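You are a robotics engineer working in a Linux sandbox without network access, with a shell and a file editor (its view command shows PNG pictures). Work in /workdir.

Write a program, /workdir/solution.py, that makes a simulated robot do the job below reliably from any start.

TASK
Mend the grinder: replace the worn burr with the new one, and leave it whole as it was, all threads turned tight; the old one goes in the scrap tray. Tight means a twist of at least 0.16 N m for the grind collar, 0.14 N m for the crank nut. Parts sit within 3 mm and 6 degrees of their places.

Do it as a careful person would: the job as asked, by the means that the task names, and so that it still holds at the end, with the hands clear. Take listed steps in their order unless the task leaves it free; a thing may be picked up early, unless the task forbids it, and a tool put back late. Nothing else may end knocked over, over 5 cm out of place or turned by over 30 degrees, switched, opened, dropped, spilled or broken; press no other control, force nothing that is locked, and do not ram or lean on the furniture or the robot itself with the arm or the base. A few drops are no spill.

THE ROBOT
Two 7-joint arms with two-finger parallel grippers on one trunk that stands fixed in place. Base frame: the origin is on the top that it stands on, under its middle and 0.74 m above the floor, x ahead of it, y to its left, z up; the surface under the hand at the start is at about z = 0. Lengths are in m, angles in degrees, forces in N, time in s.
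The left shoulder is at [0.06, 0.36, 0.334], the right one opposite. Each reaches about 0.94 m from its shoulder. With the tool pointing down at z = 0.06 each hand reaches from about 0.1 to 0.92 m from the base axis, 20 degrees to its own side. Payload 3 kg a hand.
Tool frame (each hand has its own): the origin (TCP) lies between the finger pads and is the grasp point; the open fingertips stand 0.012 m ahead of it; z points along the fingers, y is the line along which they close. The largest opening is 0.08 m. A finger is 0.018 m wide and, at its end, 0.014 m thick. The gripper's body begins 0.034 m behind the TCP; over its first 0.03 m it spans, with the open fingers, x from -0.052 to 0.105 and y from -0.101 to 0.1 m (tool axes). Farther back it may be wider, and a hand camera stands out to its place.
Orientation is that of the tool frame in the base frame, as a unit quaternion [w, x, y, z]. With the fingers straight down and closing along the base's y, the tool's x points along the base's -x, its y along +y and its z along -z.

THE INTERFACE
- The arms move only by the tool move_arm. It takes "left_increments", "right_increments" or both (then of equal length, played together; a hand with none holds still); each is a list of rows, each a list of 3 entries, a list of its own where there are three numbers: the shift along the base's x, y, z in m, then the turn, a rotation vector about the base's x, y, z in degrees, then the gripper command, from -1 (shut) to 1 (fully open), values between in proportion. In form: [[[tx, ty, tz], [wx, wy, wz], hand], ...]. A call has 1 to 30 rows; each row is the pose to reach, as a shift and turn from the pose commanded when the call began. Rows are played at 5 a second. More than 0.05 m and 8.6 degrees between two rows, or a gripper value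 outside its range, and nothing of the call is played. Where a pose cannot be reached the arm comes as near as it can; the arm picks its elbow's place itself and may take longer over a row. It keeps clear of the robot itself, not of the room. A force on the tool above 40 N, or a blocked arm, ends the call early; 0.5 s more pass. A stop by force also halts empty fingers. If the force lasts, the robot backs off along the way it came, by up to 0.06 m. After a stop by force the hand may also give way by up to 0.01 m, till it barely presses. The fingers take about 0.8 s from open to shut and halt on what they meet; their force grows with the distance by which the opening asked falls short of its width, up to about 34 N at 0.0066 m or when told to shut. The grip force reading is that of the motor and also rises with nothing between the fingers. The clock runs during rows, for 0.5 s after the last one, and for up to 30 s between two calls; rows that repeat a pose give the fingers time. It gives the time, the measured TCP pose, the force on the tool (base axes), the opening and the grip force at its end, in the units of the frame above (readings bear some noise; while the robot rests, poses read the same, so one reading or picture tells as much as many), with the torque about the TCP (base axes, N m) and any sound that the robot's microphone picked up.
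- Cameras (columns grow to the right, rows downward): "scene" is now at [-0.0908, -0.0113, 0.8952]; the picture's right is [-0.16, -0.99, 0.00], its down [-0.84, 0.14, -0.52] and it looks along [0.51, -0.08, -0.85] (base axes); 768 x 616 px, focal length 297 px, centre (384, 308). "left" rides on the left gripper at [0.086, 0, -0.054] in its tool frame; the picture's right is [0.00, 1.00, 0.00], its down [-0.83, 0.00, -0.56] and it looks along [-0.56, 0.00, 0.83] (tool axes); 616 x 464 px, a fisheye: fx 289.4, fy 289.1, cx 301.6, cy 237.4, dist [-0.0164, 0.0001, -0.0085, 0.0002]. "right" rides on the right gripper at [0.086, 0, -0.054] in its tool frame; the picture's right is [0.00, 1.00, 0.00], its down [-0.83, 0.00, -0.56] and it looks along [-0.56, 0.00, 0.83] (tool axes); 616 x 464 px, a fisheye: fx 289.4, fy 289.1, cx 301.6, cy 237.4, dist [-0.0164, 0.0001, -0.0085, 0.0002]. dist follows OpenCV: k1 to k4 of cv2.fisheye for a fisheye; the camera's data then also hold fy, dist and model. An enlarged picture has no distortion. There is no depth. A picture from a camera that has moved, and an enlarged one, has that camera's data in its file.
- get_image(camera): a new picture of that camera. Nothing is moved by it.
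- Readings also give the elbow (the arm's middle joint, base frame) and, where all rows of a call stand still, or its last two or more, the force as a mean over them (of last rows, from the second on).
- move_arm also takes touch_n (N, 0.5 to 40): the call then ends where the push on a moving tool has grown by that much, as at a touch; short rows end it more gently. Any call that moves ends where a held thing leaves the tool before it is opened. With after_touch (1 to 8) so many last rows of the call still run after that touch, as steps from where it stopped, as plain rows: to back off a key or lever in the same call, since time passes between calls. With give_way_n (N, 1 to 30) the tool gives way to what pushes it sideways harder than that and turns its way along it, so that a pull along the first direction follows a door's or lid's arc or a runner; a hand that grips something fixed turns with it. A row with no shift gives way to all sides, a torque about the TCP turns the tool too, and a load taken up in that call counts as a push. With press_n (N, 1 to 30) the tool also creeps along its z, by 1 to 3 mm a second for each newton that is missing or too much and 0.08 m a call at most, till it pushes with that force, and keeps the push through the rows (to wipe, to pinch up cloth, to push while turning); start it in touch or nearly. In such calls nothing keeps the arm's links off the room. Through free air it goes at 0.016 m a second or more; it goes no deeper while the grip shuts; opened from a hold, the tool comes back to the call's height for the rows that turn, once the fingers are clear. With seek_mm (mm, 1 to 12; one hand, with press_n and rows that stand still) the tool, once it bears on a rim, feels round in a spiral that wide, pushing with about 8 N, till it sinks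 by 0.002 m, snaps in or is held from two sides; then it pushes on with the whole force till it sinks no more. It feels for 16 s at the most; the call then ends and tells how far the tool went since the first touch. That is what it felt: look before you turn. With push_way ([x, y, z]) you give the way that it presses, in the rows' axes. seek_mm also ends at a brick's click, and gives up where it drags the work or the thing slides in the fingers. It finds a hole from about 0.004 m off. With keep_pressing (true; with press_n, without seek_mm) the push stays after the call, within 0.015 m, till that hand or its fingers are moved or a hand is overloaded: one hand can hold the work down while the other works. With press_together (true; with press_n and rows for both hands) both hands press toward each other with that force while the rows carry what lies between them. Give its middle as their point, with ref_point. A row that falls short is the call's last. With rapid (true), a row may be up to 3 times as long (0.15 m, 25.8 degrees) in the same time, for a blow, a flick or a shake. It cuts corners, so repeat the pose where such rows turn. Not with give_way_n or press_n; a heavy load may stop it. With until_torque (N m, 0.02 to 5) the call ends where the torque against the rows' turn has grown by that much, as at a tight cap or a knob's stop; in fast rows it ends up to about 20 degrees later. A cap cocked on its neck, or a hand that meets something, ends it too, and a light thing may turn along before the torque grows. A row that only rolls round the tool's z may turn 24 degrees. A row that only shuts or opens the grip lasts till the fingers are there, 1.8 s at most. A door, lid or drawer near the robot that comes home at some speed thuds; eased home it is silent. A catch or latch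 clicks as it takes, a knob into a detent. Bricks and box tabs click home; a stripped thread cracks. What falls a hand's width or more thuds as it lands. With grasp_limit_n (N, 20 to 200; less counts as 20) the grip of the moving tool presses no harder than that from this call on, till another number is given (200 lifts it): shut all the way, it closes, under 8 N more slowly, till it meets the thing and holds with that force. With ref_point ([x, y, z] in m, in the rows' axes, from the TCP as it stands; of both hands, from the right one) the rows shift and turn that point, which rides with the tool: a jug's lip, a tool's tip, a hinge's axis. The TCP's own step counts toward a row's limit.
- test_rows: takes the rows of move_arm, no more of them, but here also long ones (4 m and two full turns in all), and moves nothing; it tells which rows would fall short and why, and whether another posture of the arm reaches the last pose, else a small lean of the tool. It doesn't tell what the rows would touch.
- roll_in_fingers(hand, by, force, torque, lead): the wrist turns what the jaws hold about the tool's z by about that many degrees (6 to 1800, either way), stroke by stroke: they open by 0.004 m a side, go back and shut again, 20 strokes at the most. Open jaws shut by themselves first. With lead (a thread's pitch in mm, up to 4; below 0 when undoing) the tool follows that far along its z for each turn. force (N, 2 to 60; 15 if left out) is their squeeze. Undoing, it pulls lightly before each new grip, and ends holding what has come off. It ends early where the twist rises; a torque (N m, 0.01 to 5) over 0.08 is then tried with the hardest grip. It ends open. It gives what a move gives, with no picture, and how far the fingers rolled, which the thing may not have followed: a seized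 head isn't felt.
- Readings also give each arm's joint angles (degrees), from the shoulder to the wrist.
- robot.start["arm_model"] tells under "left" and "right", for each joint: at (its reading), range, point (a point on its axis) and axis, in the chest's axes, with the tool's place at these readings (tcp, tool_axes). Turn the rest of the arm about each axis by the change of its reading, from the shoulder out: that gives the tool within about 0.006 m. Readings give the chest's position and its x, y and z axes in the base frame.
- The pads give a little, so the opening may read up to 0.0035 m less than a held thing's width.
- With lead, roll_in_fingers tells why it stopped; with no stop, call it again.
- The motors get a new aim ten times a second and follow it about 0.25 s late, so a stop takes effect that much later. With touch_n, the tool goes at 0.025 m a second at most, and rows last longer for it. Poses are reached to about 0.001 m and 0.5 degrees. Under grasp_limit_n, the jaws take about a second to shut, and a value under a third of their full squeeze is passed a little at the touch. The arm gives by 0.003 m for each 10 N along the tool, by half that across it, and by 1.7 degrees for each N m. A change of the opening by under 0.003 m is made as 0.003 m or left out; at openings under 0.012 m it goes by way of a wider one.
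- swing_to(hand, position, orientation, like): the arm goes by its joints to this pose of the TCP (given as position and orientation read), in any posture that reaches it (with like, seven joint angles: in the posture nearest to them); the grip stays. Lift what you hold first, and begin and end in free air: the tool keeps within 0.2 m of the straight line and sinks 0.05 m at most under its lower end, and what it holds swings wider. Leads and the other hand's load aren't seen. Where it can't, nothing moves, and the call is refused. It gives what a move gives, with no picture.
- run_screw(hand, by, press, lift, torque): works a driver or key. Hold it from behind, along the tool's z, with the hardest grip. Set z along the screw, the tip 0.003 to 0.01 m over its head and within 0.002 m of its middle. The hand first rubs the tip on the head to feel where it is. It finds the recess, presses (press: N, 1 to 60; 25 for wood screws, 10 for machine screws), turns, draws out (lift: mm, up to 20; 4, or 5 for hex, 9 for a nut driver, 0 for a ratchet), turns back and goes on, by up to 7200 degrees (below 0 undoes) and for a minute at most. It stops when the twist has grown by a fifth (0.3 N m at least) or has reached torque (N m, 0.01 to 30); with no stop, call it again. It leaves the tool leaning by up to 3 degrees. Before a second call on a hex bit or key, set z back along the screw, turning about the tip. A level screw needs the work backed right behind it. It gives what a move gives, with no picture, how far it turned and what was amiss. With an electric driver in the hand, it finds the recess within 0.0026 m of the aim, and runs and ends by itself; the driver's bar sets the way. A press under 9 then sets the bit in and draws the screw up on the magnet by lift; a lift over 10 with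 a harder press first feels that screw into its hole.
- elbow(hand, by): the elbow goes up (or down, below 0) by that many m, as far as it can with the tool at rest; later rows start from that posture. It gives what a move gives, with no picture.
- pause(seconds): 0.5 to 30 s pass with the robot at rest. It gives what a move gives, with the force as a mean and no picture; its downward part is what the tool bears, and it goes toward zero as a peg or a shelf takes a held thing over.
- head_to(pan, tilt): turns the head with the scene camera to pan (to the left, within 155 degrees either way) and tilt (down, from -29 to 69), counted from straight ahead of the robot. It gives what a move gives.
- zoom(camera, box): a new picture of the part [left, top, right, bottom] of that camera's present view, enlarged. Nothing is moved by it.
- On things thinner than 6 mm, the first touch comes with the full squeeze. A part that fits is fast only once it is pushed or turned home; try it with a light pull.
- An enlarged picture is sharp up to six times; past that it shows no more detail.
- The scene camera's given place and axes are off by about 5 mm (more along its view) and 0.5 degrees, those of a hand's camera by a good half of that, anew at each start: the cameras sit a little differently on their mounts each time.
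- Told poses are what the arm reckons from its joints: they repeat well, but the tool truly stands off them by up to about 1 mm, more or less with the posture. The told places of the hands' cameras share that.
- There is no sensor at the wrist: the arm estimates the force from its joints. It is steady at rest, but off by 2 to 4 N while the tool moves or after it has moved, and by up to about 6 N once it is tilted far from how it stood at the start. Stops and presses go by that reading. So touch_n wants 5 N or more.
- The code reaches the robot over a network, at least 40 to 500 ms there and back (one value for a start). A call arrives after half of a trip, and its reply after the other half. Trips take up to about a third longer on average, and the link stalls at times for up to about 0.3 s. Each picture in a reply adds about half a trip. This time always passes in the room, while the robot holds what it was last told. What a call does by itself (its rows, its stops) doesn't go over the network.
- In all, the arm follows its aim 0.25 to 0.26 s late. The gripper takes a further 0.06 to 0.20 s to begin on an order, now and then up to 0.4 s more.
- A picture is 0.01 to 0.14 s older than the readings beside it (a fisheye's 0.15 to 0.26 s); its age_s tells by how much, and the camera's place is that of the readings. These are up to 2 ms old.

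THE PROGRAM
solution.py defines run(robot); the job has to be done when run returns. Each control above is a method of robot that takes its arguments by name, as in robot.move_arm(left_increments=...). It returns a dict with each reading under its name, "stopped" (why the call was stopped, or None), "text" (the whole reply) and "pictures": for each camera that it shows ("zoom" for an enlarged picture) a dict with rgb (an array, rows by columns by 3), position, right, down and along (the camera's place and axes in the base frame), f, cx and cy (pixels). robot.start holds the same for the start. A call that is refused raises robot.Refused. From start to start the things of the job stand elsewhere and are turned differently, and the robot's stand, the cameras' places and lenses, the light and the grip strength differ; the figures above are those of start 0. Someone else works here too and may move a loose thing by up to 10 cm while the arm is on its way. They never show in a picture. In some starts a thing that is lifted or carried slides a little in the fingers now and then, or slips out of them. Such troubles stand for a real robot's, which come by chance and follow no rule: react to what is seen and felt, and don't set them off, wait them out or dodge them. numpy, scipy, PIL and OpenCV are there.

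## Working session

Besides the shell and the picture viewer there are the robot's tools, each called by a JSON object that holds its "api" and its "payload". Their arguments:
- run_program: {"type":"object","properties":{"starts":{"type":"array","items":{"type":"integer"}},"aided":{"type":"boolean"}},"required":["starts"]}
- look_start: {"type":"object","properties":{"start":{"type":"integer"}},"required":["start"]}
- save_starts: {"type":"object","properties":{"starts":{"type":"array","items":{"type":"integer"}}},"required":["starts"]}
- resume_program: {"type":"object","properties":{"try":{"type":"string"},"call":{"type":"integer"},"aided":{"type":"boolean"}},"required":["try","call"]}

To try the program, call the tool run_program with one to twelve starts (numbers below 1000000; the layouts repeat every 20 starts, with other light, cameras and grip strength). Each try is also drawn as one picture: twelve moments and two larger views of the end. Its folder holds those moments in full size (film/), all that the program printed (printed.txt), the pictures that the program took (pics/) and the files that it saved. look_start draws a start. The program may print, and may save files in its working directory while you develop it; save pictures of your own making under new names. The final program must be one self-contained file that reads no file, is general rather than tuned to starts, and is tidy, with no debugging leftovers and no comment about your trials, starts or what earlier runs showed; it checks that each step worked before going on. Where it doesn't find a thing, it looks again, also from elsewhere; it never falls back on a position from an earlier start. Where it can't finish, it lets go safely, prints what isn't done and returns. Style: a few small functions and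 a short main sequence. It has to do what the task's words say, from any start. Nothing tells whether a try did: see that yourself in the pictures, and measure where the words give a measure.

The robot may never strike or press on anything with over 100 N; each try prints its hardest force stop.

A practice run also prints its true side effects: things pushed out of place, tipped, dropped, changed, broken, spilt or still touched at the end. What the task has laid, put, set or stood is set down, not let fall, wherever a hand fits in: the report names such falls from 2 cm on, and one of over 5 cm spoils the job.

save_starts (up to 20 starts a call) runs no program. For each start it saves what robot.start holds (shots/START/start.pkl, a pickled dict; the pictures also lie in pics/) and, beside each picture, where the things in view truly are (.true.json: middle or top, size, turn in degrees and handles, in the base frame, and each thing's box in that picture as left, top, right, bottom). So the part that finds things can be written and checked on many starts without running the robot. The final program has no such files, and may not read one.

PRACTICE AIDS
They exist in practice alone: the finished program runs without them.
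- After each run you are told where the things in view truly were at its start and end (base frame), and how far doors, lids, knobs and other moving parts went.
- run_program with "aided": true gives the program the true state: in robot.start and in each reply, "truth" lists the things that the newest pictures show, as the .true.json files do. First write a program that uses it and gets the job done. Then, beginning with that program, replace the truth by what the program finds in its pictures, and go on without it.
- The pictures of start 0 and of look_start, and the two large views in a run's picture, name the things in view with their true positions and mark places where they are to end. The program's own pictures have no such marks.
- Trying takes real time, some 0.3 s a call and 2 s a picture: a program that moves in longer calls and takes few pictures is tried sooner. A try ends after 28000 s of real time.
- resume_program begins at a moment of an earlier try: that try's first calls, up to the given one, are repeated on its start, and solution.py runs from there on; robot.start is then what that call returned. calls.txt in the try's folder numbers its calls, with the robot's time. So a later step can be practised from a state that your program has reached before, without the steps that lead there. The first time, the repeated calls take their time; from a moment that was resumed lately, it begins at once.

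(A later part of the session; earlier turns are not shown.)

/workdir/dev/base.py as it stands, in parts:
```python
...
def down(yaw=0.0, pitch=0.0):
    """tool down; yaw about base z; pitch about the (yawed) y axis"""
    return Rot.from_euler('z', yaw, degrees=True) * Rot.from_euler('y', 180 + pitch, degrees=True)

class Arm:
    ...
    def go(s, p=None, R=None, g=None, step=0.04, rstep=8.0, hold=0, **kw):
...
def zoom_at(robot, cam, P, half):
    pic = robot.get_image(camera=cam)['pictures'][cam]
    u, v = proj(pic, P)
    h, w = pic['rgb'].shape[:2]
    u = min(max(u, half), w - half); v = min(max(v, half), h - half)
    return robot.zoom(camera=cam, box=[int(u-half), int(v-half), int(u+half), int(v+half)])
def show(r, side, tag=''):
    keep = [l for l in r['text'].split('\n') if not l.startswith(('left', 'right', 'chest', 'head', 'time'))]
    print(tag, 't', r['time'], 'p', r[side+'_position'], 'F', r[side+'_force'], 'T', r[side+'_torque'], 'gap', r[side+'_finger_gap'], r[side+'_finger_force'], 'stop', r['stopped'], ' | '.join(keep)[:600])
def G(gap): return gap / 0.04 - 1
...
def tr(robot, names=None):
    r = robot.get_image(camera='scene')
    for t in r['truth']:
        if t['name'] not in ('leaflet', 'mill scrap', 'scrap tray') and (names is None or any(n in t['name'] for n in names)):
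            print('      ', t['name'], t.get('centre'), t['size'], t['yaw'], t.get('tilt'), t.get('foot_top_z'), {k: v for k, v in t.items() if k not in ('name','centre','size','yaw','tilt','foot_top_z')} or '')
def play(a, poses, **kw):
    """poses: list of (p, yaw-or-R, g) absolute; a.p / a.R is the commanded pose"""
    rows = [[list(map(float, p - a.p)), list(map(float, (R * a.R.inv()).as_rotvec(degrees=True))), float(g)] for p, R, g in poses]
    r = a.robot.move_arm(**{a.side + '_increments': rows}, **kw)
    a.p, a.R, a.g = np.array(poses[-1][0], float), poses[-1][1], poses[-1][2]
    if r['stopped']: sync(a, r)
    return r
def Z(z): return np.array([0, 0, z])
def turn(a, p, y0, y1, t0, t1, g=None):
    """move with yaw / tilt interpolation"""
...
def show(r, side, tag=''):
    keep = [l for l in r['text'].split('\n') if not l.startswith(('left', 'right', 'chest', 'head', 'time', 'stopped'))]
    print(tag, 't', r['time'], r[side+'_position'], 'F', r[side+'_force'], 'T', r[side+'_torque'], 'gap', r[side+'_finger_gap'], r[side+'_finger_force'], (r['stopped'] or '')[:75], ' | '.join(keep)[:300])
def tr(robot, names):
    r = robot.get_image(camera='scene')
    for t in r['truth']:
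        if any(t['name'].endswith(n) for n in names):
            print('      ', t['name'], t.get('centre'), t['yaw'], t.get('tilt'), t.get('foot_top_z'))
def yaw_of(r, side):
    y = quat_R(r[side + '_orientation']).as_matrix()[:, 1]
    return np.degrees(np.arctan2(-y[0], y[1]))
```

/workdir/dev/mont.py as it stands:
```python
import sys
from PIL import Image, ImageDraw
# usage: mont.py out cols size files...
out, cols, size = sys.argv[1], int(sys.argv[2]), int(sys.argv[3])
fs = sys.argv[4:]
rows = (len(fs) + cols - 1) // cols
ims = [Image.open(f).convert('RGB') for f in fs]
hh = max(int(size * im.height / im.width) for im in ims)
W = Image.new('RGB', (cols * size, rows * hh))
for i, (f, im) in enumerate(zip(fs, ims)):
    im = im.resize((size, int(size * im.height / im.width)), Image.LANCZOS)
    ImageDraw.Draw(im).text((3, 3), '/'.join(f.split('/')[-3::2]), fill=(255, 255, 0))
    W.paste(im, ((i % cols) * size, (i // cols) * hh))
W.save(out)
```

```bash
cd /workdir; d=$(ls -d runs/* | tail -1); echo $d; head -14 $d/printed.txt | cut -c1-420
```

```text
runs/013_start19
[ 0.122 -0.244  0.   ]
[-4.0, -31.4, -15.7, 130.9, -8.3, 79.7, -16.1]
L -150 0 {'stopped': None, 'text': 'left hand would fall short: row 1, 2 (row 1: the arm would meet the other arm; short by 0.053 m and 10.0 degrees; no clear posture reaches the last pose from here)', 'left hand would fall short': 'row 1, 2 (row 1: the arm would meet the other arm; short by 0.053 m and 10.0 degrees; no clear posture reaches the last pose from here)', 'pictures': {}}
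L -120 0 {'stopped': None, 'text': 'left hand would fall short: row 1, 2 (row 1: the arm would meet the other arm; short by 0.052 m and 4.0 degrees; no clear posture reaches the last pose from here; it does with the tool turned by [-26.0, 15.0, 0.0] degrees about the base axes)', 'left hand would fall short': 'row 1, 2 (row 1: the arm would meet the other arm; short by 0.052 m and 4.0 degrees; no clear posture reache
L -90 0 {'stopped': None, 'text': 'left hand would fall short: row 1, 2 (row 1: the arm would meet the other arm; short by 0.066 m and 0.0 degrees; no clear posture reaches the last pose from here; it does with the tool turned by [-21.0, 21.0, 0.0] degrees about the base axes)', 'left hand would fall short': 'row 1, 2 (row 1: the arm would meet the other arm; short by 0.066 m and 0.0 degrees; no clear posture reaches
L -60 0 {'stopped': None, 'text': 'left hand would fall short: row 1, 2 (row 1: the arm would meet the other arm; short by 0.112 m and 11.0 degrees; no clear posture reaches the last pose from here)', 'left hand would fall short': 'row 1, 2 (row 1: the arm would meet the other arm; short by 0.112 m and 11.0 degrees; no clear posture reaches the last pose from here)', 'pictures': {}}
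L -30 0 {'stopped': None, 'text': 'left hand would fall short: row 1, 2 (row 1: the arm would meet the other arm; short by 0.125 m and 23.0 degrees; no clear posture reaches the last pose from here)', 'left hand would fall short': 'row 1, 2 (row 1: the arm would meet the other arm; short by 0.125 m and 23.0 degrees; no clear posture reaches the last pose from here)', 'pictures': {}}
L 0 0 {'stopped': None, 'text': 'left hand would fall short: row 1, 2 (row 1: the arm would meet the other arm; short by 0.054 m and 14.0 degrees; no clear posture reaches the last pose from here)', 'left hand would fall short': 'row 1, 2 (row 1: the arm would meet the other arm; short by 0.054 m and 14.0 degrees; no clear posture reaches the last pose from here)', 'pictures': {}}
L 30 0 {'stopped': None, 'text': 'left hand would fall short: row 1, 2 (row 1: the arm would meet the other arm; short by 0.052 m and 19.0 degrees; no clear posture reaches the last pose from here)', 'left hand would fall short': 'row 1, 2 (row 1: the arm would meet the other arm; short by 0.052 m and 19.0 degrees; no clear posture reaches the last pose from here)', 'pictures': {}}
L 0 30 {'stopped': None, 'text': 'left hand would fall short: row 1, 2 (row 1: the arm would meet the other arm; short by 0.021 m and 6.0 degrees; no clear posture reaches the last pose from here)', 'left hand would fall short': 'row 1, 2 (row 1: the arm would meet the other arm; short by 0.021 m and 6.0 degrees; no clear posture reaches the last pose from here)', 'pictures': {}}
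L 30 30 {'stopped': None, 'text': 'left hand would fall short: row 1, 2 (row 1: the arm would meet the other arm; short by 0.055 m and 20.0 degrees; no clear posture reaches the last pose from here; it does with the tool turned by [-11.0, -6.0, 7.0] degrees about the base axes)', 'left hand would fall short': 'row 1, 2 (row 1: the arm would meet the other arm; short by 0.055 m and 20.0 degrees; no clear posture reach
L 60 30 {'stopped': None, 'text': 'left hand would fall short: row 1, 2 (row 1: the arm would meet the other arm; short by 0.071 m and 32.0 degrees; another posture of the arm reaches the last pose)', 'left hand would fall short': 'row 1, 2 (row 1: the arm would meet the other arm; short by 0.071 m and 32.0 degrees; another posture of the arm reaches the last pose)', 'pictures': {}}
L 30 45 {'stopped': None, 'text': 'left hand would fall short: row 1, 2 (row 1: the arm would meet the other arm; short by 0.022 m and 8.0 degrees; no clear posture reaches the last pose from here; it does with the tool turned by [-9.0, -5.0, 11.0] degrees about the base axes)', 'left hand would fall short': 'row 1, 2 (row 1: the arm would meet the other arm; short by 0.022 m and 8.0 degrees; no clear posture reaches
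R 60 0 right hand would fall short: row 1, 2 (row 1: joint 2, 4 at its end (1 is at the shoulder); short by 0.125 m and 0.0 degrees; no clear posture reaches the last pose from here)
```

```bash
cd /workdir
cat > dev/e1.py <<'EOF'
def run(robot):
    R = Arm(robot, 'right'); R.g = G(0.04)
    c = np.array([0.37, 0.0, 0.0])
    R.p = np.array([0.441, 0.25, 0.25]); R.R = down(90)
    S = lambda r, t: show(r, 'right', t)
    col = np.array([0.2, 0.02, 0]); ring = np.array([0.199, 0.10, 0])
    b = np.array([0.223, -0.244, 0])
    R.go([0.40, 0.1, 0.28])
    S(turn(R, b + Z(0.25), 90, 40, 0, 45), 'over'); S(R.go(b + Z(0.13)), 'low')
    zoom_at(robot, 'right', b + Z(0.10), 55)
    S(R.go(b + Z(0.088), step=0.02), 'down')
    S(R.go(g=-1, hold=1), 'shut')
    zoom_at(robot, 'right', b + Z(0.10), 55)
    R.go(b + Z(0.30), step=0.025)
    turn(R, c + Z(0.30), 40, 76, 45, 45); tr(robot, ['new burr'])
    for off in ([0.0045, 0, 0], [0.003, 0, 0], [0.002, 0, 0], [0, -0.002, 0], [0, 0, 0]):
        R.go(c + off + Z(0.285), step=0.02)
        if off[0] in (0.0045, 0): zoom_at(robot, 'right', c + Z(0.24), 60); zoom_at(robot, 'scene', c + Z(0.20), 52)
        S(R.go(c + off + Z(0.265), touch_n=5), 'enter %s' % off); tr(robot, ['new burr'])
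        if any(off): R.go(c + off + Z(0.287), step=0.02)
    S(R.go(c + Z(0.158), touch_n=6), 'home'); tr(robot, ['new burr'])
    R.go(g=G(0.04)); R.go(c + Z(0.25)); tr(robot, ['new burr'])
    zoom_at(robot, 'right', c + Z(0.18), 55)
    turn(R, ring + Z(0.25), 76, 90, 45, 45, g=G(0.06))
    R.go(ring + Z(0.05)); R.go(ring + Z(0.035)); R.go(g=G(0.034), hold=1)
    R.go(ring + Z(0.24)); R.go(c + Z(0.24))
    R.go(c + Z(0.20), step=0.02); R.go(c + Z(0.14), step=0.015)
    S(R.go(c + Z(0.105), touch_n=6), 'home'); tr(robot, ['new burr', 'ring'])
    R.go(g=G(0.056)); R.go(c + Z(0.24), step=0.025)
    R.go(col + Z(0.24), g=1); R.go(col + Z(0.04)); R.go(col + Z(0.026)); R.go(g=G(0.05), hold=1)
    R.go(col + Z(0.23)); turn(R, c + Z(0.23), 90, 150, 45, 45)
    turn(R, c + Z(0.23), 150, 120, 45, 45)
    R.go(c + Z(0.135), step=0.015)
    S(R.go(c + Z(0.105), touch_n=6), 'on neck'); tr(robot, ['collar'])
    z = R.p[2]; y = 120
    for i in range(12):
        n = int((y - 30) / 8) + 1
        P = [(c + Z(z - 0.0008 - 0.0007 * k / n), down(y + (30 - y) * k / n, 45), R.g) for k in range(1, n + 1)]
        r = play(R, P, until_torque=0.7); S(r, 'stroke %d yaw %.1f' % (i, yaw_of(r, 'right')))
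        z = r['right_position'][2]; y = yaw_of(r, 'right')
        if r['stopped']: print(r['stopped']); break
        play(R, [(c + Z(z), down(30, 45), R.g), (c + Z(z), down(30, 45), G(0.070))])
        turn(R, c + Z(z), 30, 150, 45, 45); y = 150
        r = R.go(g=G(0.05), hold=1)
    R.go(g=1); R.go(c + Z(0.25), step=0.025); tr(robot, ['new burr', 'ring', 'collar'])
    turn(R, c + Z(0.25), y, 90, 45, 45)
EOF
cat dev/base.py dev/e1.py > solution.py
```

```text
(no output)
```

{"api": "resume_program", "payload": {"try": "runs/010_start1", "call": 190, "aided": true}}

```text
start 1: the program ran to its end; ended at 494 s after 113 calls; force stops 0; side effects: none; picture: runs/014_start1/film.png
truly, at the start (base frame, m): new burr middle [0.223, -0.244, 0.052], turned 174.0 degrees; hopper cover middle [0.37, 0.0, 0.155], turned -90.0 degrees; grinder crank middle [0.37, -0.038, 0.188], turned -90.0 degrees; grind collar middle [0.37, 0.0, 0.101], turned -90.0 degrees; copper hopper middle [0.37, 0.0, 0.131], turned -90.0 degrees; crank nut middle [0.37, 0.0, 0.189], turned -90.0 degrees; mill scrap top [0.441, 0.25, 0.004], turned -62.0 degrees; leaflet middle [0.609, -0.261, 0.133], turned -90.0 degrees; scrap tray middle [0.441, 0.25, 0.018], turned -62.0 degrees
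truly, at the end (base frame, m): new burr middle [0.37, 0.0, 0.128], turned -151.0 degrees; grinding ring middle [0.37, 0.0, 0.091], turned -90.0 degrees; hopper cover middle [0.2, -0.14, 0.01], turned -90.0 degrees; grinder crank middle [0.35, -0.288, 0.021], turned -90.0 degrees; grind collar middle [0.37, 0.0, 0.101], turned -114.0 degrees; copper hopper middle [0.199, -0.06, 0.021], turned -90.0 degrees; crank nut middle [0.421, -0.16, 0.008], turned -127.0 degrees; worn burr middle [0.441, 0.25, 0.056], turned -90.0 degrees; mill scrap top [0.441, 0.25, 0.004], turned -62.0 degrees; scrap tray middle [0.441, 0.25, 0.018], turned -62.0 degrees; leaflet middle [0.609, -0.261, 0.133], turned -90.0 degrees
41] -150.0 0 [0.189, 0.293]
enter [0, 0, 0] t 351.8 [0.3696, -0.0004, 0.265] F [-2.2, -2.2, -1.0] T [-0.04, -0.06, 0.27] gap 0.0157 37.7  
       new burr [0.37, 0.0, 0.23] -151.0 0 [0.178, 0.282]
home t 357.1 [0.3698, -0.0002, 0.1632] F [-3.4, -1.6, 0.2] T [0.03, 0.02, 0.28] gap 0.0157 38.0 stopped in row 3 (right hand): the force on the tool changed by as much as  
       new burr [0.37, 0.0, 0.128] -151.0 0 [0.076, 0.18]
       new burr [0.37, 0.0, 0.128] -151.0 0 [0.076, 0.18]
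home t 375.0 [0.3701, -0.0003, 0.1108] F [-2.7, -1.4, 1.4] T [-0.02, 0.07, 0.28] gap 0.0406 37.4 stopped in row 1 (right hand): the force on the tool changed by as much as  
       new burr [0.37, 0.0, 0.128] -151.0 0 [0.076, 0.18]
       grinding ring [0.37, 0.0, 0.091] -90.0 0 [0.076, 0.106]
on neck t 393.8 [0.3701, -0.0003, 0.1163] F [-1.3, -0.2, 4.2] T [0.0, -0.06, 0.13] gap 0.0571 38.5 stopped in row 1 (right hand): the force on the tool changed by as much as  
       grind collar [0.37, 0.0, 0.107] -117.0 0 [0.09, 0.124]
stroke 0 yaw 29.8 t 397.2 [0.3702, -0.0004, 0.1158] F [-5.9, -8.9, 8.9] T [-0.01, -0.4, 0.22] gap 0.0571 37.2  
stroke 1 yaw 29.8 t 407.7 [0.3701, -0.0003, 0.115] F [-3.3, -8.7, 4.1] T [0.31, -0.09, -0.01] gap 0.0577 37.7  
stroke 2 yaw 29.9 t 418.5 [0.3703, 0.0001, 0.1142] F [-2.4, -3.3, 5.6] T [0.14, -0.08, 0.21] gap 0.0574 37.2  
stroke 3 yaw 29.7 t 429.0 [0.3708, 0.0001, 0.1133] F [-2.7, -5.9, 4.8] T [0.27, -0.23, 0.15] gap 0.0571 37.8  
stroke 4 yaw 29.7 t 439.7 [0.3699, -0.0002, 0.1123] F [-3.1, -5.8, 2.8] T [0.08, -0.17, 0.26] gap 0.0577 38.0  
stroke 5 yaw 29.7 t 449.6 [0.3699, -0.0003, 0.1113] F [-3.4, -7.1, 1.8] T [0.09, -0.12, 0.12] gap 0.0574 38.0  
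stroke 6 yaw 29.5 t 460.2 [0.3703, -0.0003, 0.1107] F [0.8, -6.5, 5.6] T [0.19, -0.04, -0.01] gap 0.0571 37.9  
stroke 7 yaw 29.5 t 470.8 [0.3705, -0.0, 0.11] F [-1.8, -6.7, 5.1] T [0.21, -0.22, 0.12] gap 0.0577 37.5  
stroke 8 yaw 29.5 t 481.4 [0.3703, -0.0001, 0.1093] F [-1.0, -4.9, 4.5] T [0.19, 0.06, 0.24] gap 0.0574 38.2  
stroke 9 yaw 116.7 t 489.4 [0.3692, 0.001, 0.1091] F [-4.1, 2.1, 0.9] T [-0.21, -0.23, 0.17] gap 0.0574 38.0 stopped in row 6 (right hand): the torque grew by the amount asked; the com 
stopped in row 6 (right hand): the torque grew by the amount asked; the commanded pose is now the measured one
       new burr [0.37, 0.0, 0.128] -151.0 0 [0.076, 0.18]
       grinding ring [0.37, 0.0, 0.091] -90.0 0 [0.076, 0.106]
       grind collar [0.37, 0.0, 0.101] -114.0 0 [0.084, 0.118]
```

```bash
cd /workdir; d=$(ls -d runs/* | tail -1); echo $d; tail -2 $d/calls.txt; head -22 $d/printed.txt | cut -c1-160;  python3 dev/mont.py /tmp/b.png 4 450 $d/pics/*_zoom.png
```

```text
runs/014_start1
302 492.4 s get_image
303 493.9 s move_arm
over t 322.7 [0.2218, -0.2444, 0.25] F [-0.9, -1.6, -0.5] T [-0.07, 0.06, 0.09] gap 0.0398 0.1  
low t 324.0 [0.2221, -0.2446, 0.1306] F [-1.6, -1.9, 1.1] T [0.09, 0.06, 0.1] gap 0.0398 0.0  
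down t 325.6 [0.2218, -0.2443, 0.0876] F [-1.8, -2.4, 1.0] T [0.05, -0.17, 0.22] gap 0.0398 0.1  
shut t 327.9 [0.222, -0.2443, 0.088] F [-1.2, -2.6, 0.7] T [0.07, -0.09, 0.18] gap 0.0157 38.2  
       new burr [0.37, 0.0, 0.265] -150.0 0 [0.213, 0.317]
enter [0.0045, 0, 0] t 336.4 [0.3739, -0.0009, 0.2781] F [-2.7, -3.0, 0.1] T [0.1, -0.2, 0.26] gap 0.0157 37.5 stopped in row 1 (right hand): the force on the t
       new burr [0.374, -0.001, 0.243] -150.0 0 [0.191, 0.295]
enter [0.003, 0, 0] t 339.7 [0.373, 0.0001, 0.2772] F [-3.7, -2.4, 0.2] T [0.18, -0.02, 0.44] gap 0.0157 37.7 stopped in row 1 (right hand): the force on the to
       new burr [0.373, 0.0, 0.242] -151.0 1 [0.19, 0.294]
enter [0.002, 0, 0] t 343.2 [0.3714, -0.0001, 0.265] F [-3.4, -0.1, -1.7] T [0.06, 0.03, 0.32] gap 0.0157 38.2  
       new burr [0.371, 0.0, 0.23] -150.0 1 [0.178, 0.282]
enter [0, -0.002, 0] t 347.6 [0.3704, -0.0014, 0.2763] F [-1.3, -1.5, -2.4] T [-0.13, 0.2, 0.19] gap 0.0157 38.3 stopped in row 1 (right hand): the force on the
       new burr [0.37, -0.001, 0.241] -150.0 0 [0.189, 0.293]
enter [0, 0, 0] t 351.8 [0.3696, -0.0004, 0.265] F [-2.2, -2.2, -1.0] T [-0.04, -0.06, 0.27] gap 0.0157 37.7  
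       new burr [0.37, 0.0, 0.23] -151.0 0 [0.178, 0.282]
home t 357.1 [0.3698, -0.0002, 0.1632] F [-3.4, -1.6, 0.2] T [0.03, 0.02, 0.28] gap 0.0157 38.0 stopped in row 3 (right hand): the force on the tool changed by 
       new burr [0.37, 0.0, 0.128] -151.0 0 [0.076, 0.18]
       new burr [0.37, 0.0, 0.128] -151.0 0 [0.076, 0.18]
home t 375.0 [0.3701, -0.0003, 0.1108] F [-2.7, -1.4, 1.4] T [-0.02, 0.07, 0.28] gap 0.0406 37.4 stopped in row 1 (right hand): the force on the tool changed by
       new burr [0.37, 0.0, 0.128] -151.0 0 [0.076, 0.18]
       grinding ring [0.37, 0.0, 0.091] -90.0 0 [0.076, 0.106]
on neck t 393.8 [0.3701, -0.0003, 0.1163] F [-1.3, -0.2, 4.2] T [0.0, -0.06, 0.13] gap 0.0571 38.5 stopped in row 1 (right hand): the force on the tool changed 
```

View /tmp/b.png

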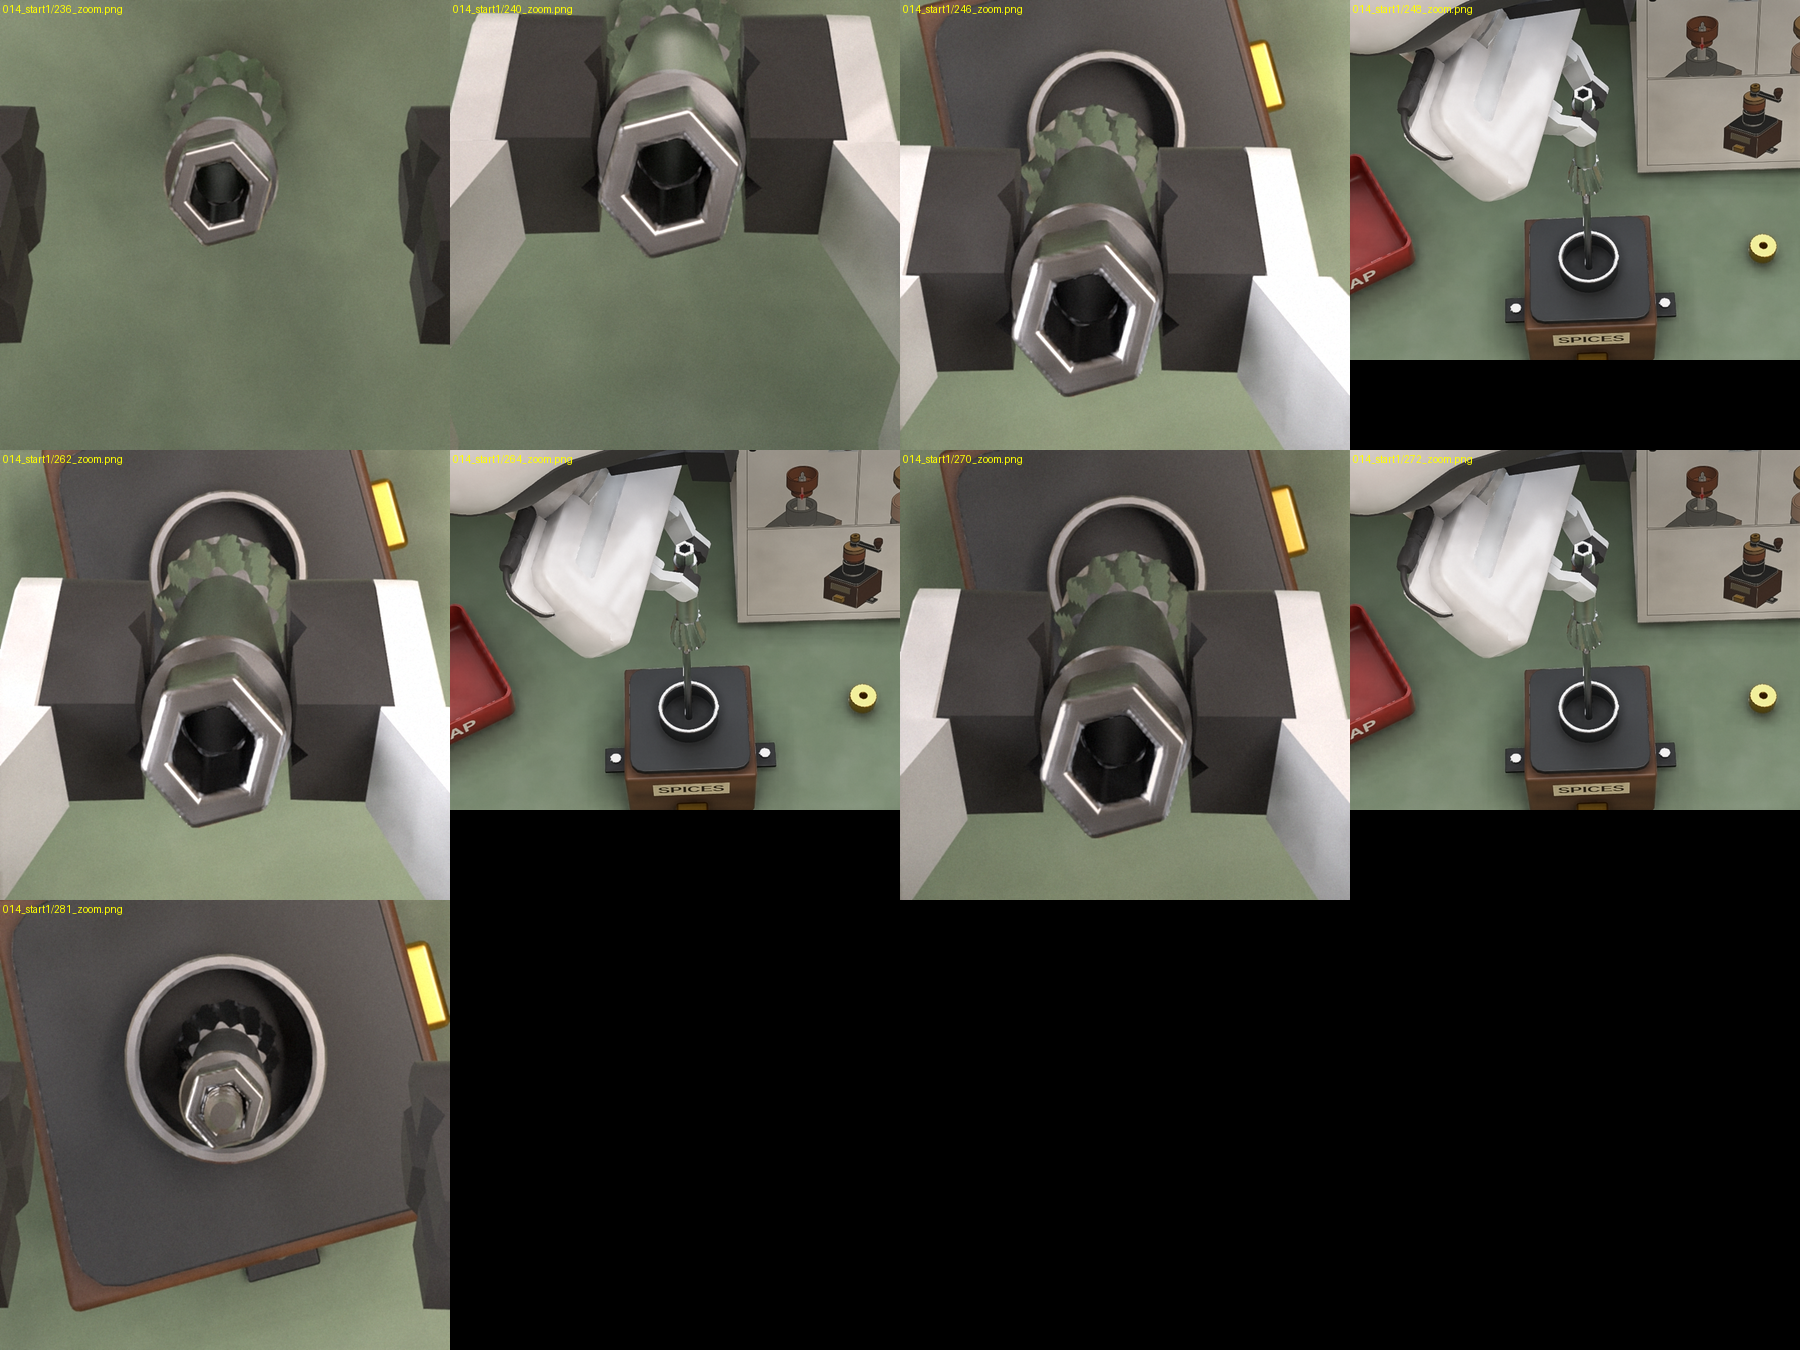

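```bash
cd /workdir
cat > dev/e1.py <<'EOF'
def run(robot):
    R = Arm(robot, 'right'); R.g = 1
    c = np.array([0.37, 0.0, 0.0])
    S = lambda r, t: show(r, 'right', t)
    hop = np.array([0.199, -0.06, 0]); cov = np.array([0.2, -0.14, 0]); cr = np.array([0.35, -0.25, 0]); nut = np.array([0.4205, -0.16, 0])
    R.go(hop + Z(0.25), down(90, 45)); R.go(hop + Z(0.08)); zoom_at(robot, 'right', hop + Z(0.04), 90); R.go(hop + Z(0.031), step=0.025); R.go(g=-1, hold=1)
    R.go(hop + Z(0.24)); R.go(c + Z(0.24)); R.go(c + Z(0.165), step=0.015)
    S(R.go(c + Z(0.135), touch_n=6), 'hopper'); tr(robot, ['hopper'])
    z = R.p[2]
    for k in range(1, 7):
        r = R.go(c + Z(z - 0.0015 * k), hold=1); S(r, ' push %.4f' % R.p[2])
        if r['right_force'][2] > 25: break
    tr(robot, ['hopper'])
    R.go(c + Z(r['right_position'][2])); R.go(g=1); R.go(c + Z(0.24), step=0.025); tr(robot, ['hopper'])
    R.go(cov + Z(0.24)); R.go(cov + Z(0.07)); zoom_at(robot, 'right', cov + Z(0.02), 90); R.go(cov + Z(0.020), step=0.025); R.go(g=-1, hold=1)
    R.go(cov + Z(0.24)); R.go(c + Z(0.24)); R.go(c + Z(0.216), step=0.015)
    S(R.go(c + Z(0.158), touch_n=6), 'cover'); tr(robot, ['cover'])
    R.go(g=1); R.go(c + Z(0.25), step=0.025); tr(robot, ['cover', 'new burr'])
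    zoom_at(robot, 'right', c + Z(0.18), 55)
    R.go(cr + Z(0.25), g=G(0.045)); R.go(cr + Z(0.06)); R.go(cr + Z(0.016), step=0.02); R.go(g=-1, hold=1)
    R.go(cr + Z(0.24)); R.go(c + Z(0.24)); R.go(c + Z(0.212), step=0.015); tr(robot, ['crank'])
    zoom_at(robot, 'right', c + Z(0.2), 55)
    S(R.go(c + Z(0.178), touch_n=6), 'crank'); tr(robot, ['crank', 'new burr'])
    R.go(g=G(0.045)); R.go(c + Z(0.25), step=0.025); tr(robot, ['crank', 'new burr'])
    turn(R, nut + Z(0.25), 90, 90, 45, 0); R.go(nut + Z(0.05)); R.go(nut + Z(0.014), step=0.02); R.go(g=-1, hold=1)
    R.go(nut + Z(0.25)); turn(R, c + Z(0.25), 90, 220, 0, 0); R.go(c + Z(0.212), step=0.02)
    zoom_at(robot, 'right', c + Z(0.2), 60)
    S(R.go(c + Z(0.195), touch_n=5), 'nut'); tr(robot, ['nut', 'crank'])
    z = R.p[2]; op, sh = G(0.034), G(0.016)
    for i in range(8):
        P = []
        if i:
            P = [(c + Z(z), down(-30), op)] + [(c + Z(z), down(-30 + 250 * k / 11), op) for k in range(1, 12)] + [(c + Z(z), down(220), op), (c + Z(z), down(220), sh)]
        P += [(c + Z(z - 0.0005 - 0.0007 * k / 11), down(220 - 250 * k / 11), sh) for k in range(1, 12)]
        r = play(R, P); S(r, 'stroke %d' % i); z = r['right_position'][2]
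        if i in (0, 1, 7): tr(robot, ['nut', 'crank'])
    play(R, [(c + Z(z), down(-30), op)] + [(c + Z(z), down(-30 + 250 * k / 11), op) for k in range(1, 12)] + [(c + Z(z), down(220), op), (c + Z(z), down(220), sh)])
EOF
cat dev/base.py dev/e1.py > solution.py
```

```text
(no output)
```

{"api": "resume_program", "payload": {"try": "runs/014_start1", "call": 303, "aided": true}}

```text
start 1: the program ran to its end; ended at 632 s after 76 calls; force stops 0; side effects: mill crank is still touched; mill nut is still touched; picture: runs/015_start1/film.png
truly, at the start (base frame, m): new burr middle [0.223, -0.244, 0.052], turned 174.0 degrees; hopper cover middle [0.37, 0.0, 0.155], turned -90.0 degrees; grinder crank middle [0.37, -0.038, 0.188], turned -90.0 degrees; grind collar middle [0.37, 0.0, 0.101], turned -90.0 degrees; copper hopper middle [0.37, 0.0, 0.131], turned -90.0 degrees; crank nut middle [0.37, 0.0, 0.189], turned -90.0 degrees; mill scrap top [0.441, 0.25, 0.004], turned -62.0 degrees; leaflet middle [0.609, -0.261, 0.133], turned -90.0 degrees; scrap tray middle [0.441, 0.25, 0.018], turned -62.0 degrees
truly, at the end (base frame, m): new burr middle [0.37, 0.0, 0.128], turned 96.0 degrees; grinding ring middle [0.37, 0.0, 0.091], turned -90.0 degrees; hopper cover middle [0.37, 0.0, 0.155], turned -90.0 degrees; grinder crank middle [0.335, 0.016, 0.188], turned 156.0 degrees; grind collar middle [0.37, 0.0, 0.101], turned -114.0 degrees; copper hopper middle [0.37, 0.0, 0.131], turned -90.0 degrees; crank nut middle [0.37, 0.0, 0.189], turned 151.0 degrees; worn burr middle [0.441, 0.25, 0.056], turned -90.0 degrees; mill scrap top [0.441, 0.25, 0.004], turned -62.0 degrees; scrap tray middle [0.441, 0.25, 0.018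], turned -62.0 degrees; leaflet middle [0.609, -0.261, 0.133], turned -90.0 degrees
04, 0.23, 0.05] gap 0.0577 38.3  
       copper hopper [0.37, 0.0, 0.131] -90.0 0 [0.11, 0.152]
       copper hopper [0.37, 0.0, 0.131] -90.0 0 [0.11, 0.152]
cover t 534.0 [0.3701, 0.0004, 0.1672] F [-2.2, -0.6, 1.7] T [-0.01, -0.13, 0.32] gap 0.056 38.8 stopped in row 2 (right hand): the force on the tool changed by as much as  
       hopper cover [0.37, 0.0, 0.158] -90.0 0 [0.148, 0.167]
       new burr [0.37, 0.0, 0.128] -151.0 0 [0.076, 0.18]
       hopper cover [0.37, 0.001, 0.155] -90.0 0 [0.145, 0.164]
       grinder crank [0.37, -0.037, 0.217] -89.0 2 [0.193, 0.241]
crank t 551.8 [0.3699, -0.0002, 0.195] F [-3.5, -1.5, 2.8] T [0.18, -0.15, 0.36] gap 0.023 38.0 stopped in row 1 (right hand): the force on the tool changed by as much as  
       new burr [0.37, 0.0, 0.128] -149.0 0 [0.076, 0.18]
       grinder crank [0.37, -0.038, 0.2] -89.0 2 [0.176, 0.224]
       new burr [0.37, 0.0, 0.128] -149.0 0 [0.076, 0.18]
       grinder crank [0.37, -0.04, 0.19] -89.0 9 [0.161, 0.22]
nut t 571.6 [0.3696, -0.0006, 0.1999] F [-2.1, 0.9, 3.0] T [0.01, -0.19, 0.05] gap 0.0235 37.7 stopped in row 1 (right hand): the force on the tool changed by as much as  
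       grinder crank [0.37, -0.04, 0.19] -89.0 9 [0.161, 0.219]
       crank nut [0.37, 0.0, 0.195] 4.0 0 [0.187, 0.203]
stroke 0 t 574.6 [0.3706, -0.0005, 0.1989] F [-8.0, -11.2, 9.1] T [0.05, -0.17, 0.13] gap 0.0235 38.1  
       grinder crank [0.37, -0.04, 0.19] -90.0 8 [0.161, 0.218]
       crank nut [0.37, 0.0, 0.194] 114.0 0 [0.186, 0.202]
stroke 1 t 581.6 [0.3693, 0.0003, 0.1976] F [-16.5, -14.9, 12.9] T [0.09, -0.29, -0.08] gap 0.0235 37.9  
       grinder crank [0.371, -0.039, 0.19] -90.0 7 [0.161, 0.218]
       crank nut [0.37, 0.0, 0.194] -137.0 0 [0.186, 0.202]
stroke 2 t 589.0 [0.3695, -0.0002, 0.1959] F [-18.1, -18.2, 15.2] T [0.05, -0.1, 0.01] gap 0.0235 37.4  
stroke 3 t 596.8 [0.3696, 0.0001, 0.1947] F [-16.4, -15.8, 12.8] T [0.22, -0.06, -0.07] gap 0.0232 37.2  
stroke 4 t 604.7 [0.3693, 0.0002, 0.1937] F [-11.5, -12.9, 9.7] T [0.12, 0.01, 0.09] gap 0.0232 37.3  
stroke 5 t 612.4 [0.3693, 0.0002, 0.193] F [-13.4, -16.6, 12.6] T [0.19, -0.06, -0.13] gap 0.0235 37.3  
stroke 6 t 619.5 [0.3688, 0.0004, 0.1922] F [-16.2, -15.4, 13.2] T [0.24, -0.02, -0.01] gap 0.0235 37.1  
stroke 7 t 626.3 [0.3695, 0.0, 0.1916] F [-18.6, -16.4, 19.0] T [0.23, -0.56, 0.1] gap 0.0235 37.4  
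       grinder crank [0.338, 0.019, 0.19] 151.0 2 [0.167, 0.213]
       crank nut [0.37, 0.0, 0.189] 152.0 0 [0.181, 0.197]
```

```bash
cd /workdir; d=$(ls -d runs/* | tail -1); echo $d; tail -1 $d/calls.txt; head -22 $d/printed.txt | cut -c1-150;  python3 dev/mont.py /tmp/b.png 5 360 $d/pics/*_zoom.png
```

```text
runs/015_start1
379 632.1 s move_arm
hopper t 507.9 [0.37, -0.0004, 0.1418] F [-1.0, 0.3, 3.5] T [-0.08, -0.02, 0.14] gap 0.0577 38.2 stopped in row 1 (right hand): the force on the tool 
       copper hopper [0.37, 0.0, 0.132] -90.0 0 [0.111, 0.153]
 push 0.1403 t 509.1 [0.3701, 0.0004, 0.1417] F [-1.7, -3.3, 9.5] T [-0.04, 0.04, 0.12] gap 0.0577 38.2  
 push 0.1388 t 510.2 [0.3703, 0.0004, 0.1416] F [-2.2, -3.3, 12.4] T [-0.06, 0.06, 0.13] gap 0.0577 37.6  
 push 0.1373 t 511.2 [0.3704, 0.0005, 0.1416] F [-2.9, -4.3, 15.6] T [-0.06, 0.09, 0.12] gap 0.0577 38.2  
 push 0.1358 t 512.3 [0.3704, 0.0006, 0.1415] F [-3.6, -5.9, 22.0] T [-0.09, 0.1, 0.12] gap 0.0577 37.9  
 push 0.1343 t 513.4 [0.37, -0.0, 0.1405] F [-5.3, -9.5, 24.1] T [-0.03, 0.21, 0.06] gap 0.0577 37.8  heard: snap
 push 0.1328 t 514.4 [0.37, -0.0, 0.1405] F [-5.0, -8.9, 29.0] T [-0.04, 0.23, 0.05] gap 0.0577 38.3  
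       copper hopper [0.37, 0.0, 0.131] -90.0 0 [0.11, 0.152]
       copper hopper [0.37, 0.0, 0.131] -90.0 0 [0.11, 0.152]
cover t 534.0 [0.3701, 0.0004, 0.1672] F [-2.2, -0.6, 1.7] T [-0.01, -0.13, 0.32] gap 0.056 38.8 stopped in row 2 (right hand): the force on the tool 
       hopper cover [0.37, 0.0, 0.158] -90.0 0 [0.148, 0.167]
       new burr [0.37, 0.0, 0.128] -151.0 0 [0.076, 0.18]
       hopper cover [0.37, 0.001, 0.155] -90.0 0 [0.145, 0.164]
       grinder crank [0.37, -0.037, 0.217] -89.0 2 [0.193, 0.241]
crank t 551.8 [0.3699, -0.0002, 0.195] F [-3.5, -1.5, 2.8] T [0.18, -0.15, 0.36] gap 0.023 38.0 stopped in row 1 (right hand): the force on the tool c
       new burr [0.37, 0.0, 0.128] -149.0 0 [0.076, 0.18]
       grinder crank [0.37, -0.038, 0.2] -89.0 2 [0.176, 0.224]
       new burr [0.37, 0.0, 0.128] -149.0 0 [0.076, 0.18]
       grinder crank [0.37, -0.04, 0.19] -89.0 9 [0.161, 0.22]
nut t 571.6 [0.3696, -0.0006, 0.1999] F [-2.1, 0.9, 3.0] T [0.01, -0.19, 0.05] gap 0.0235 37.7 stopped in row 1 (right hand): the force on the tool ch
       grinder crank [0.37, -0.04, 0.19] -89.0 9 [0.161, 0.219]
```

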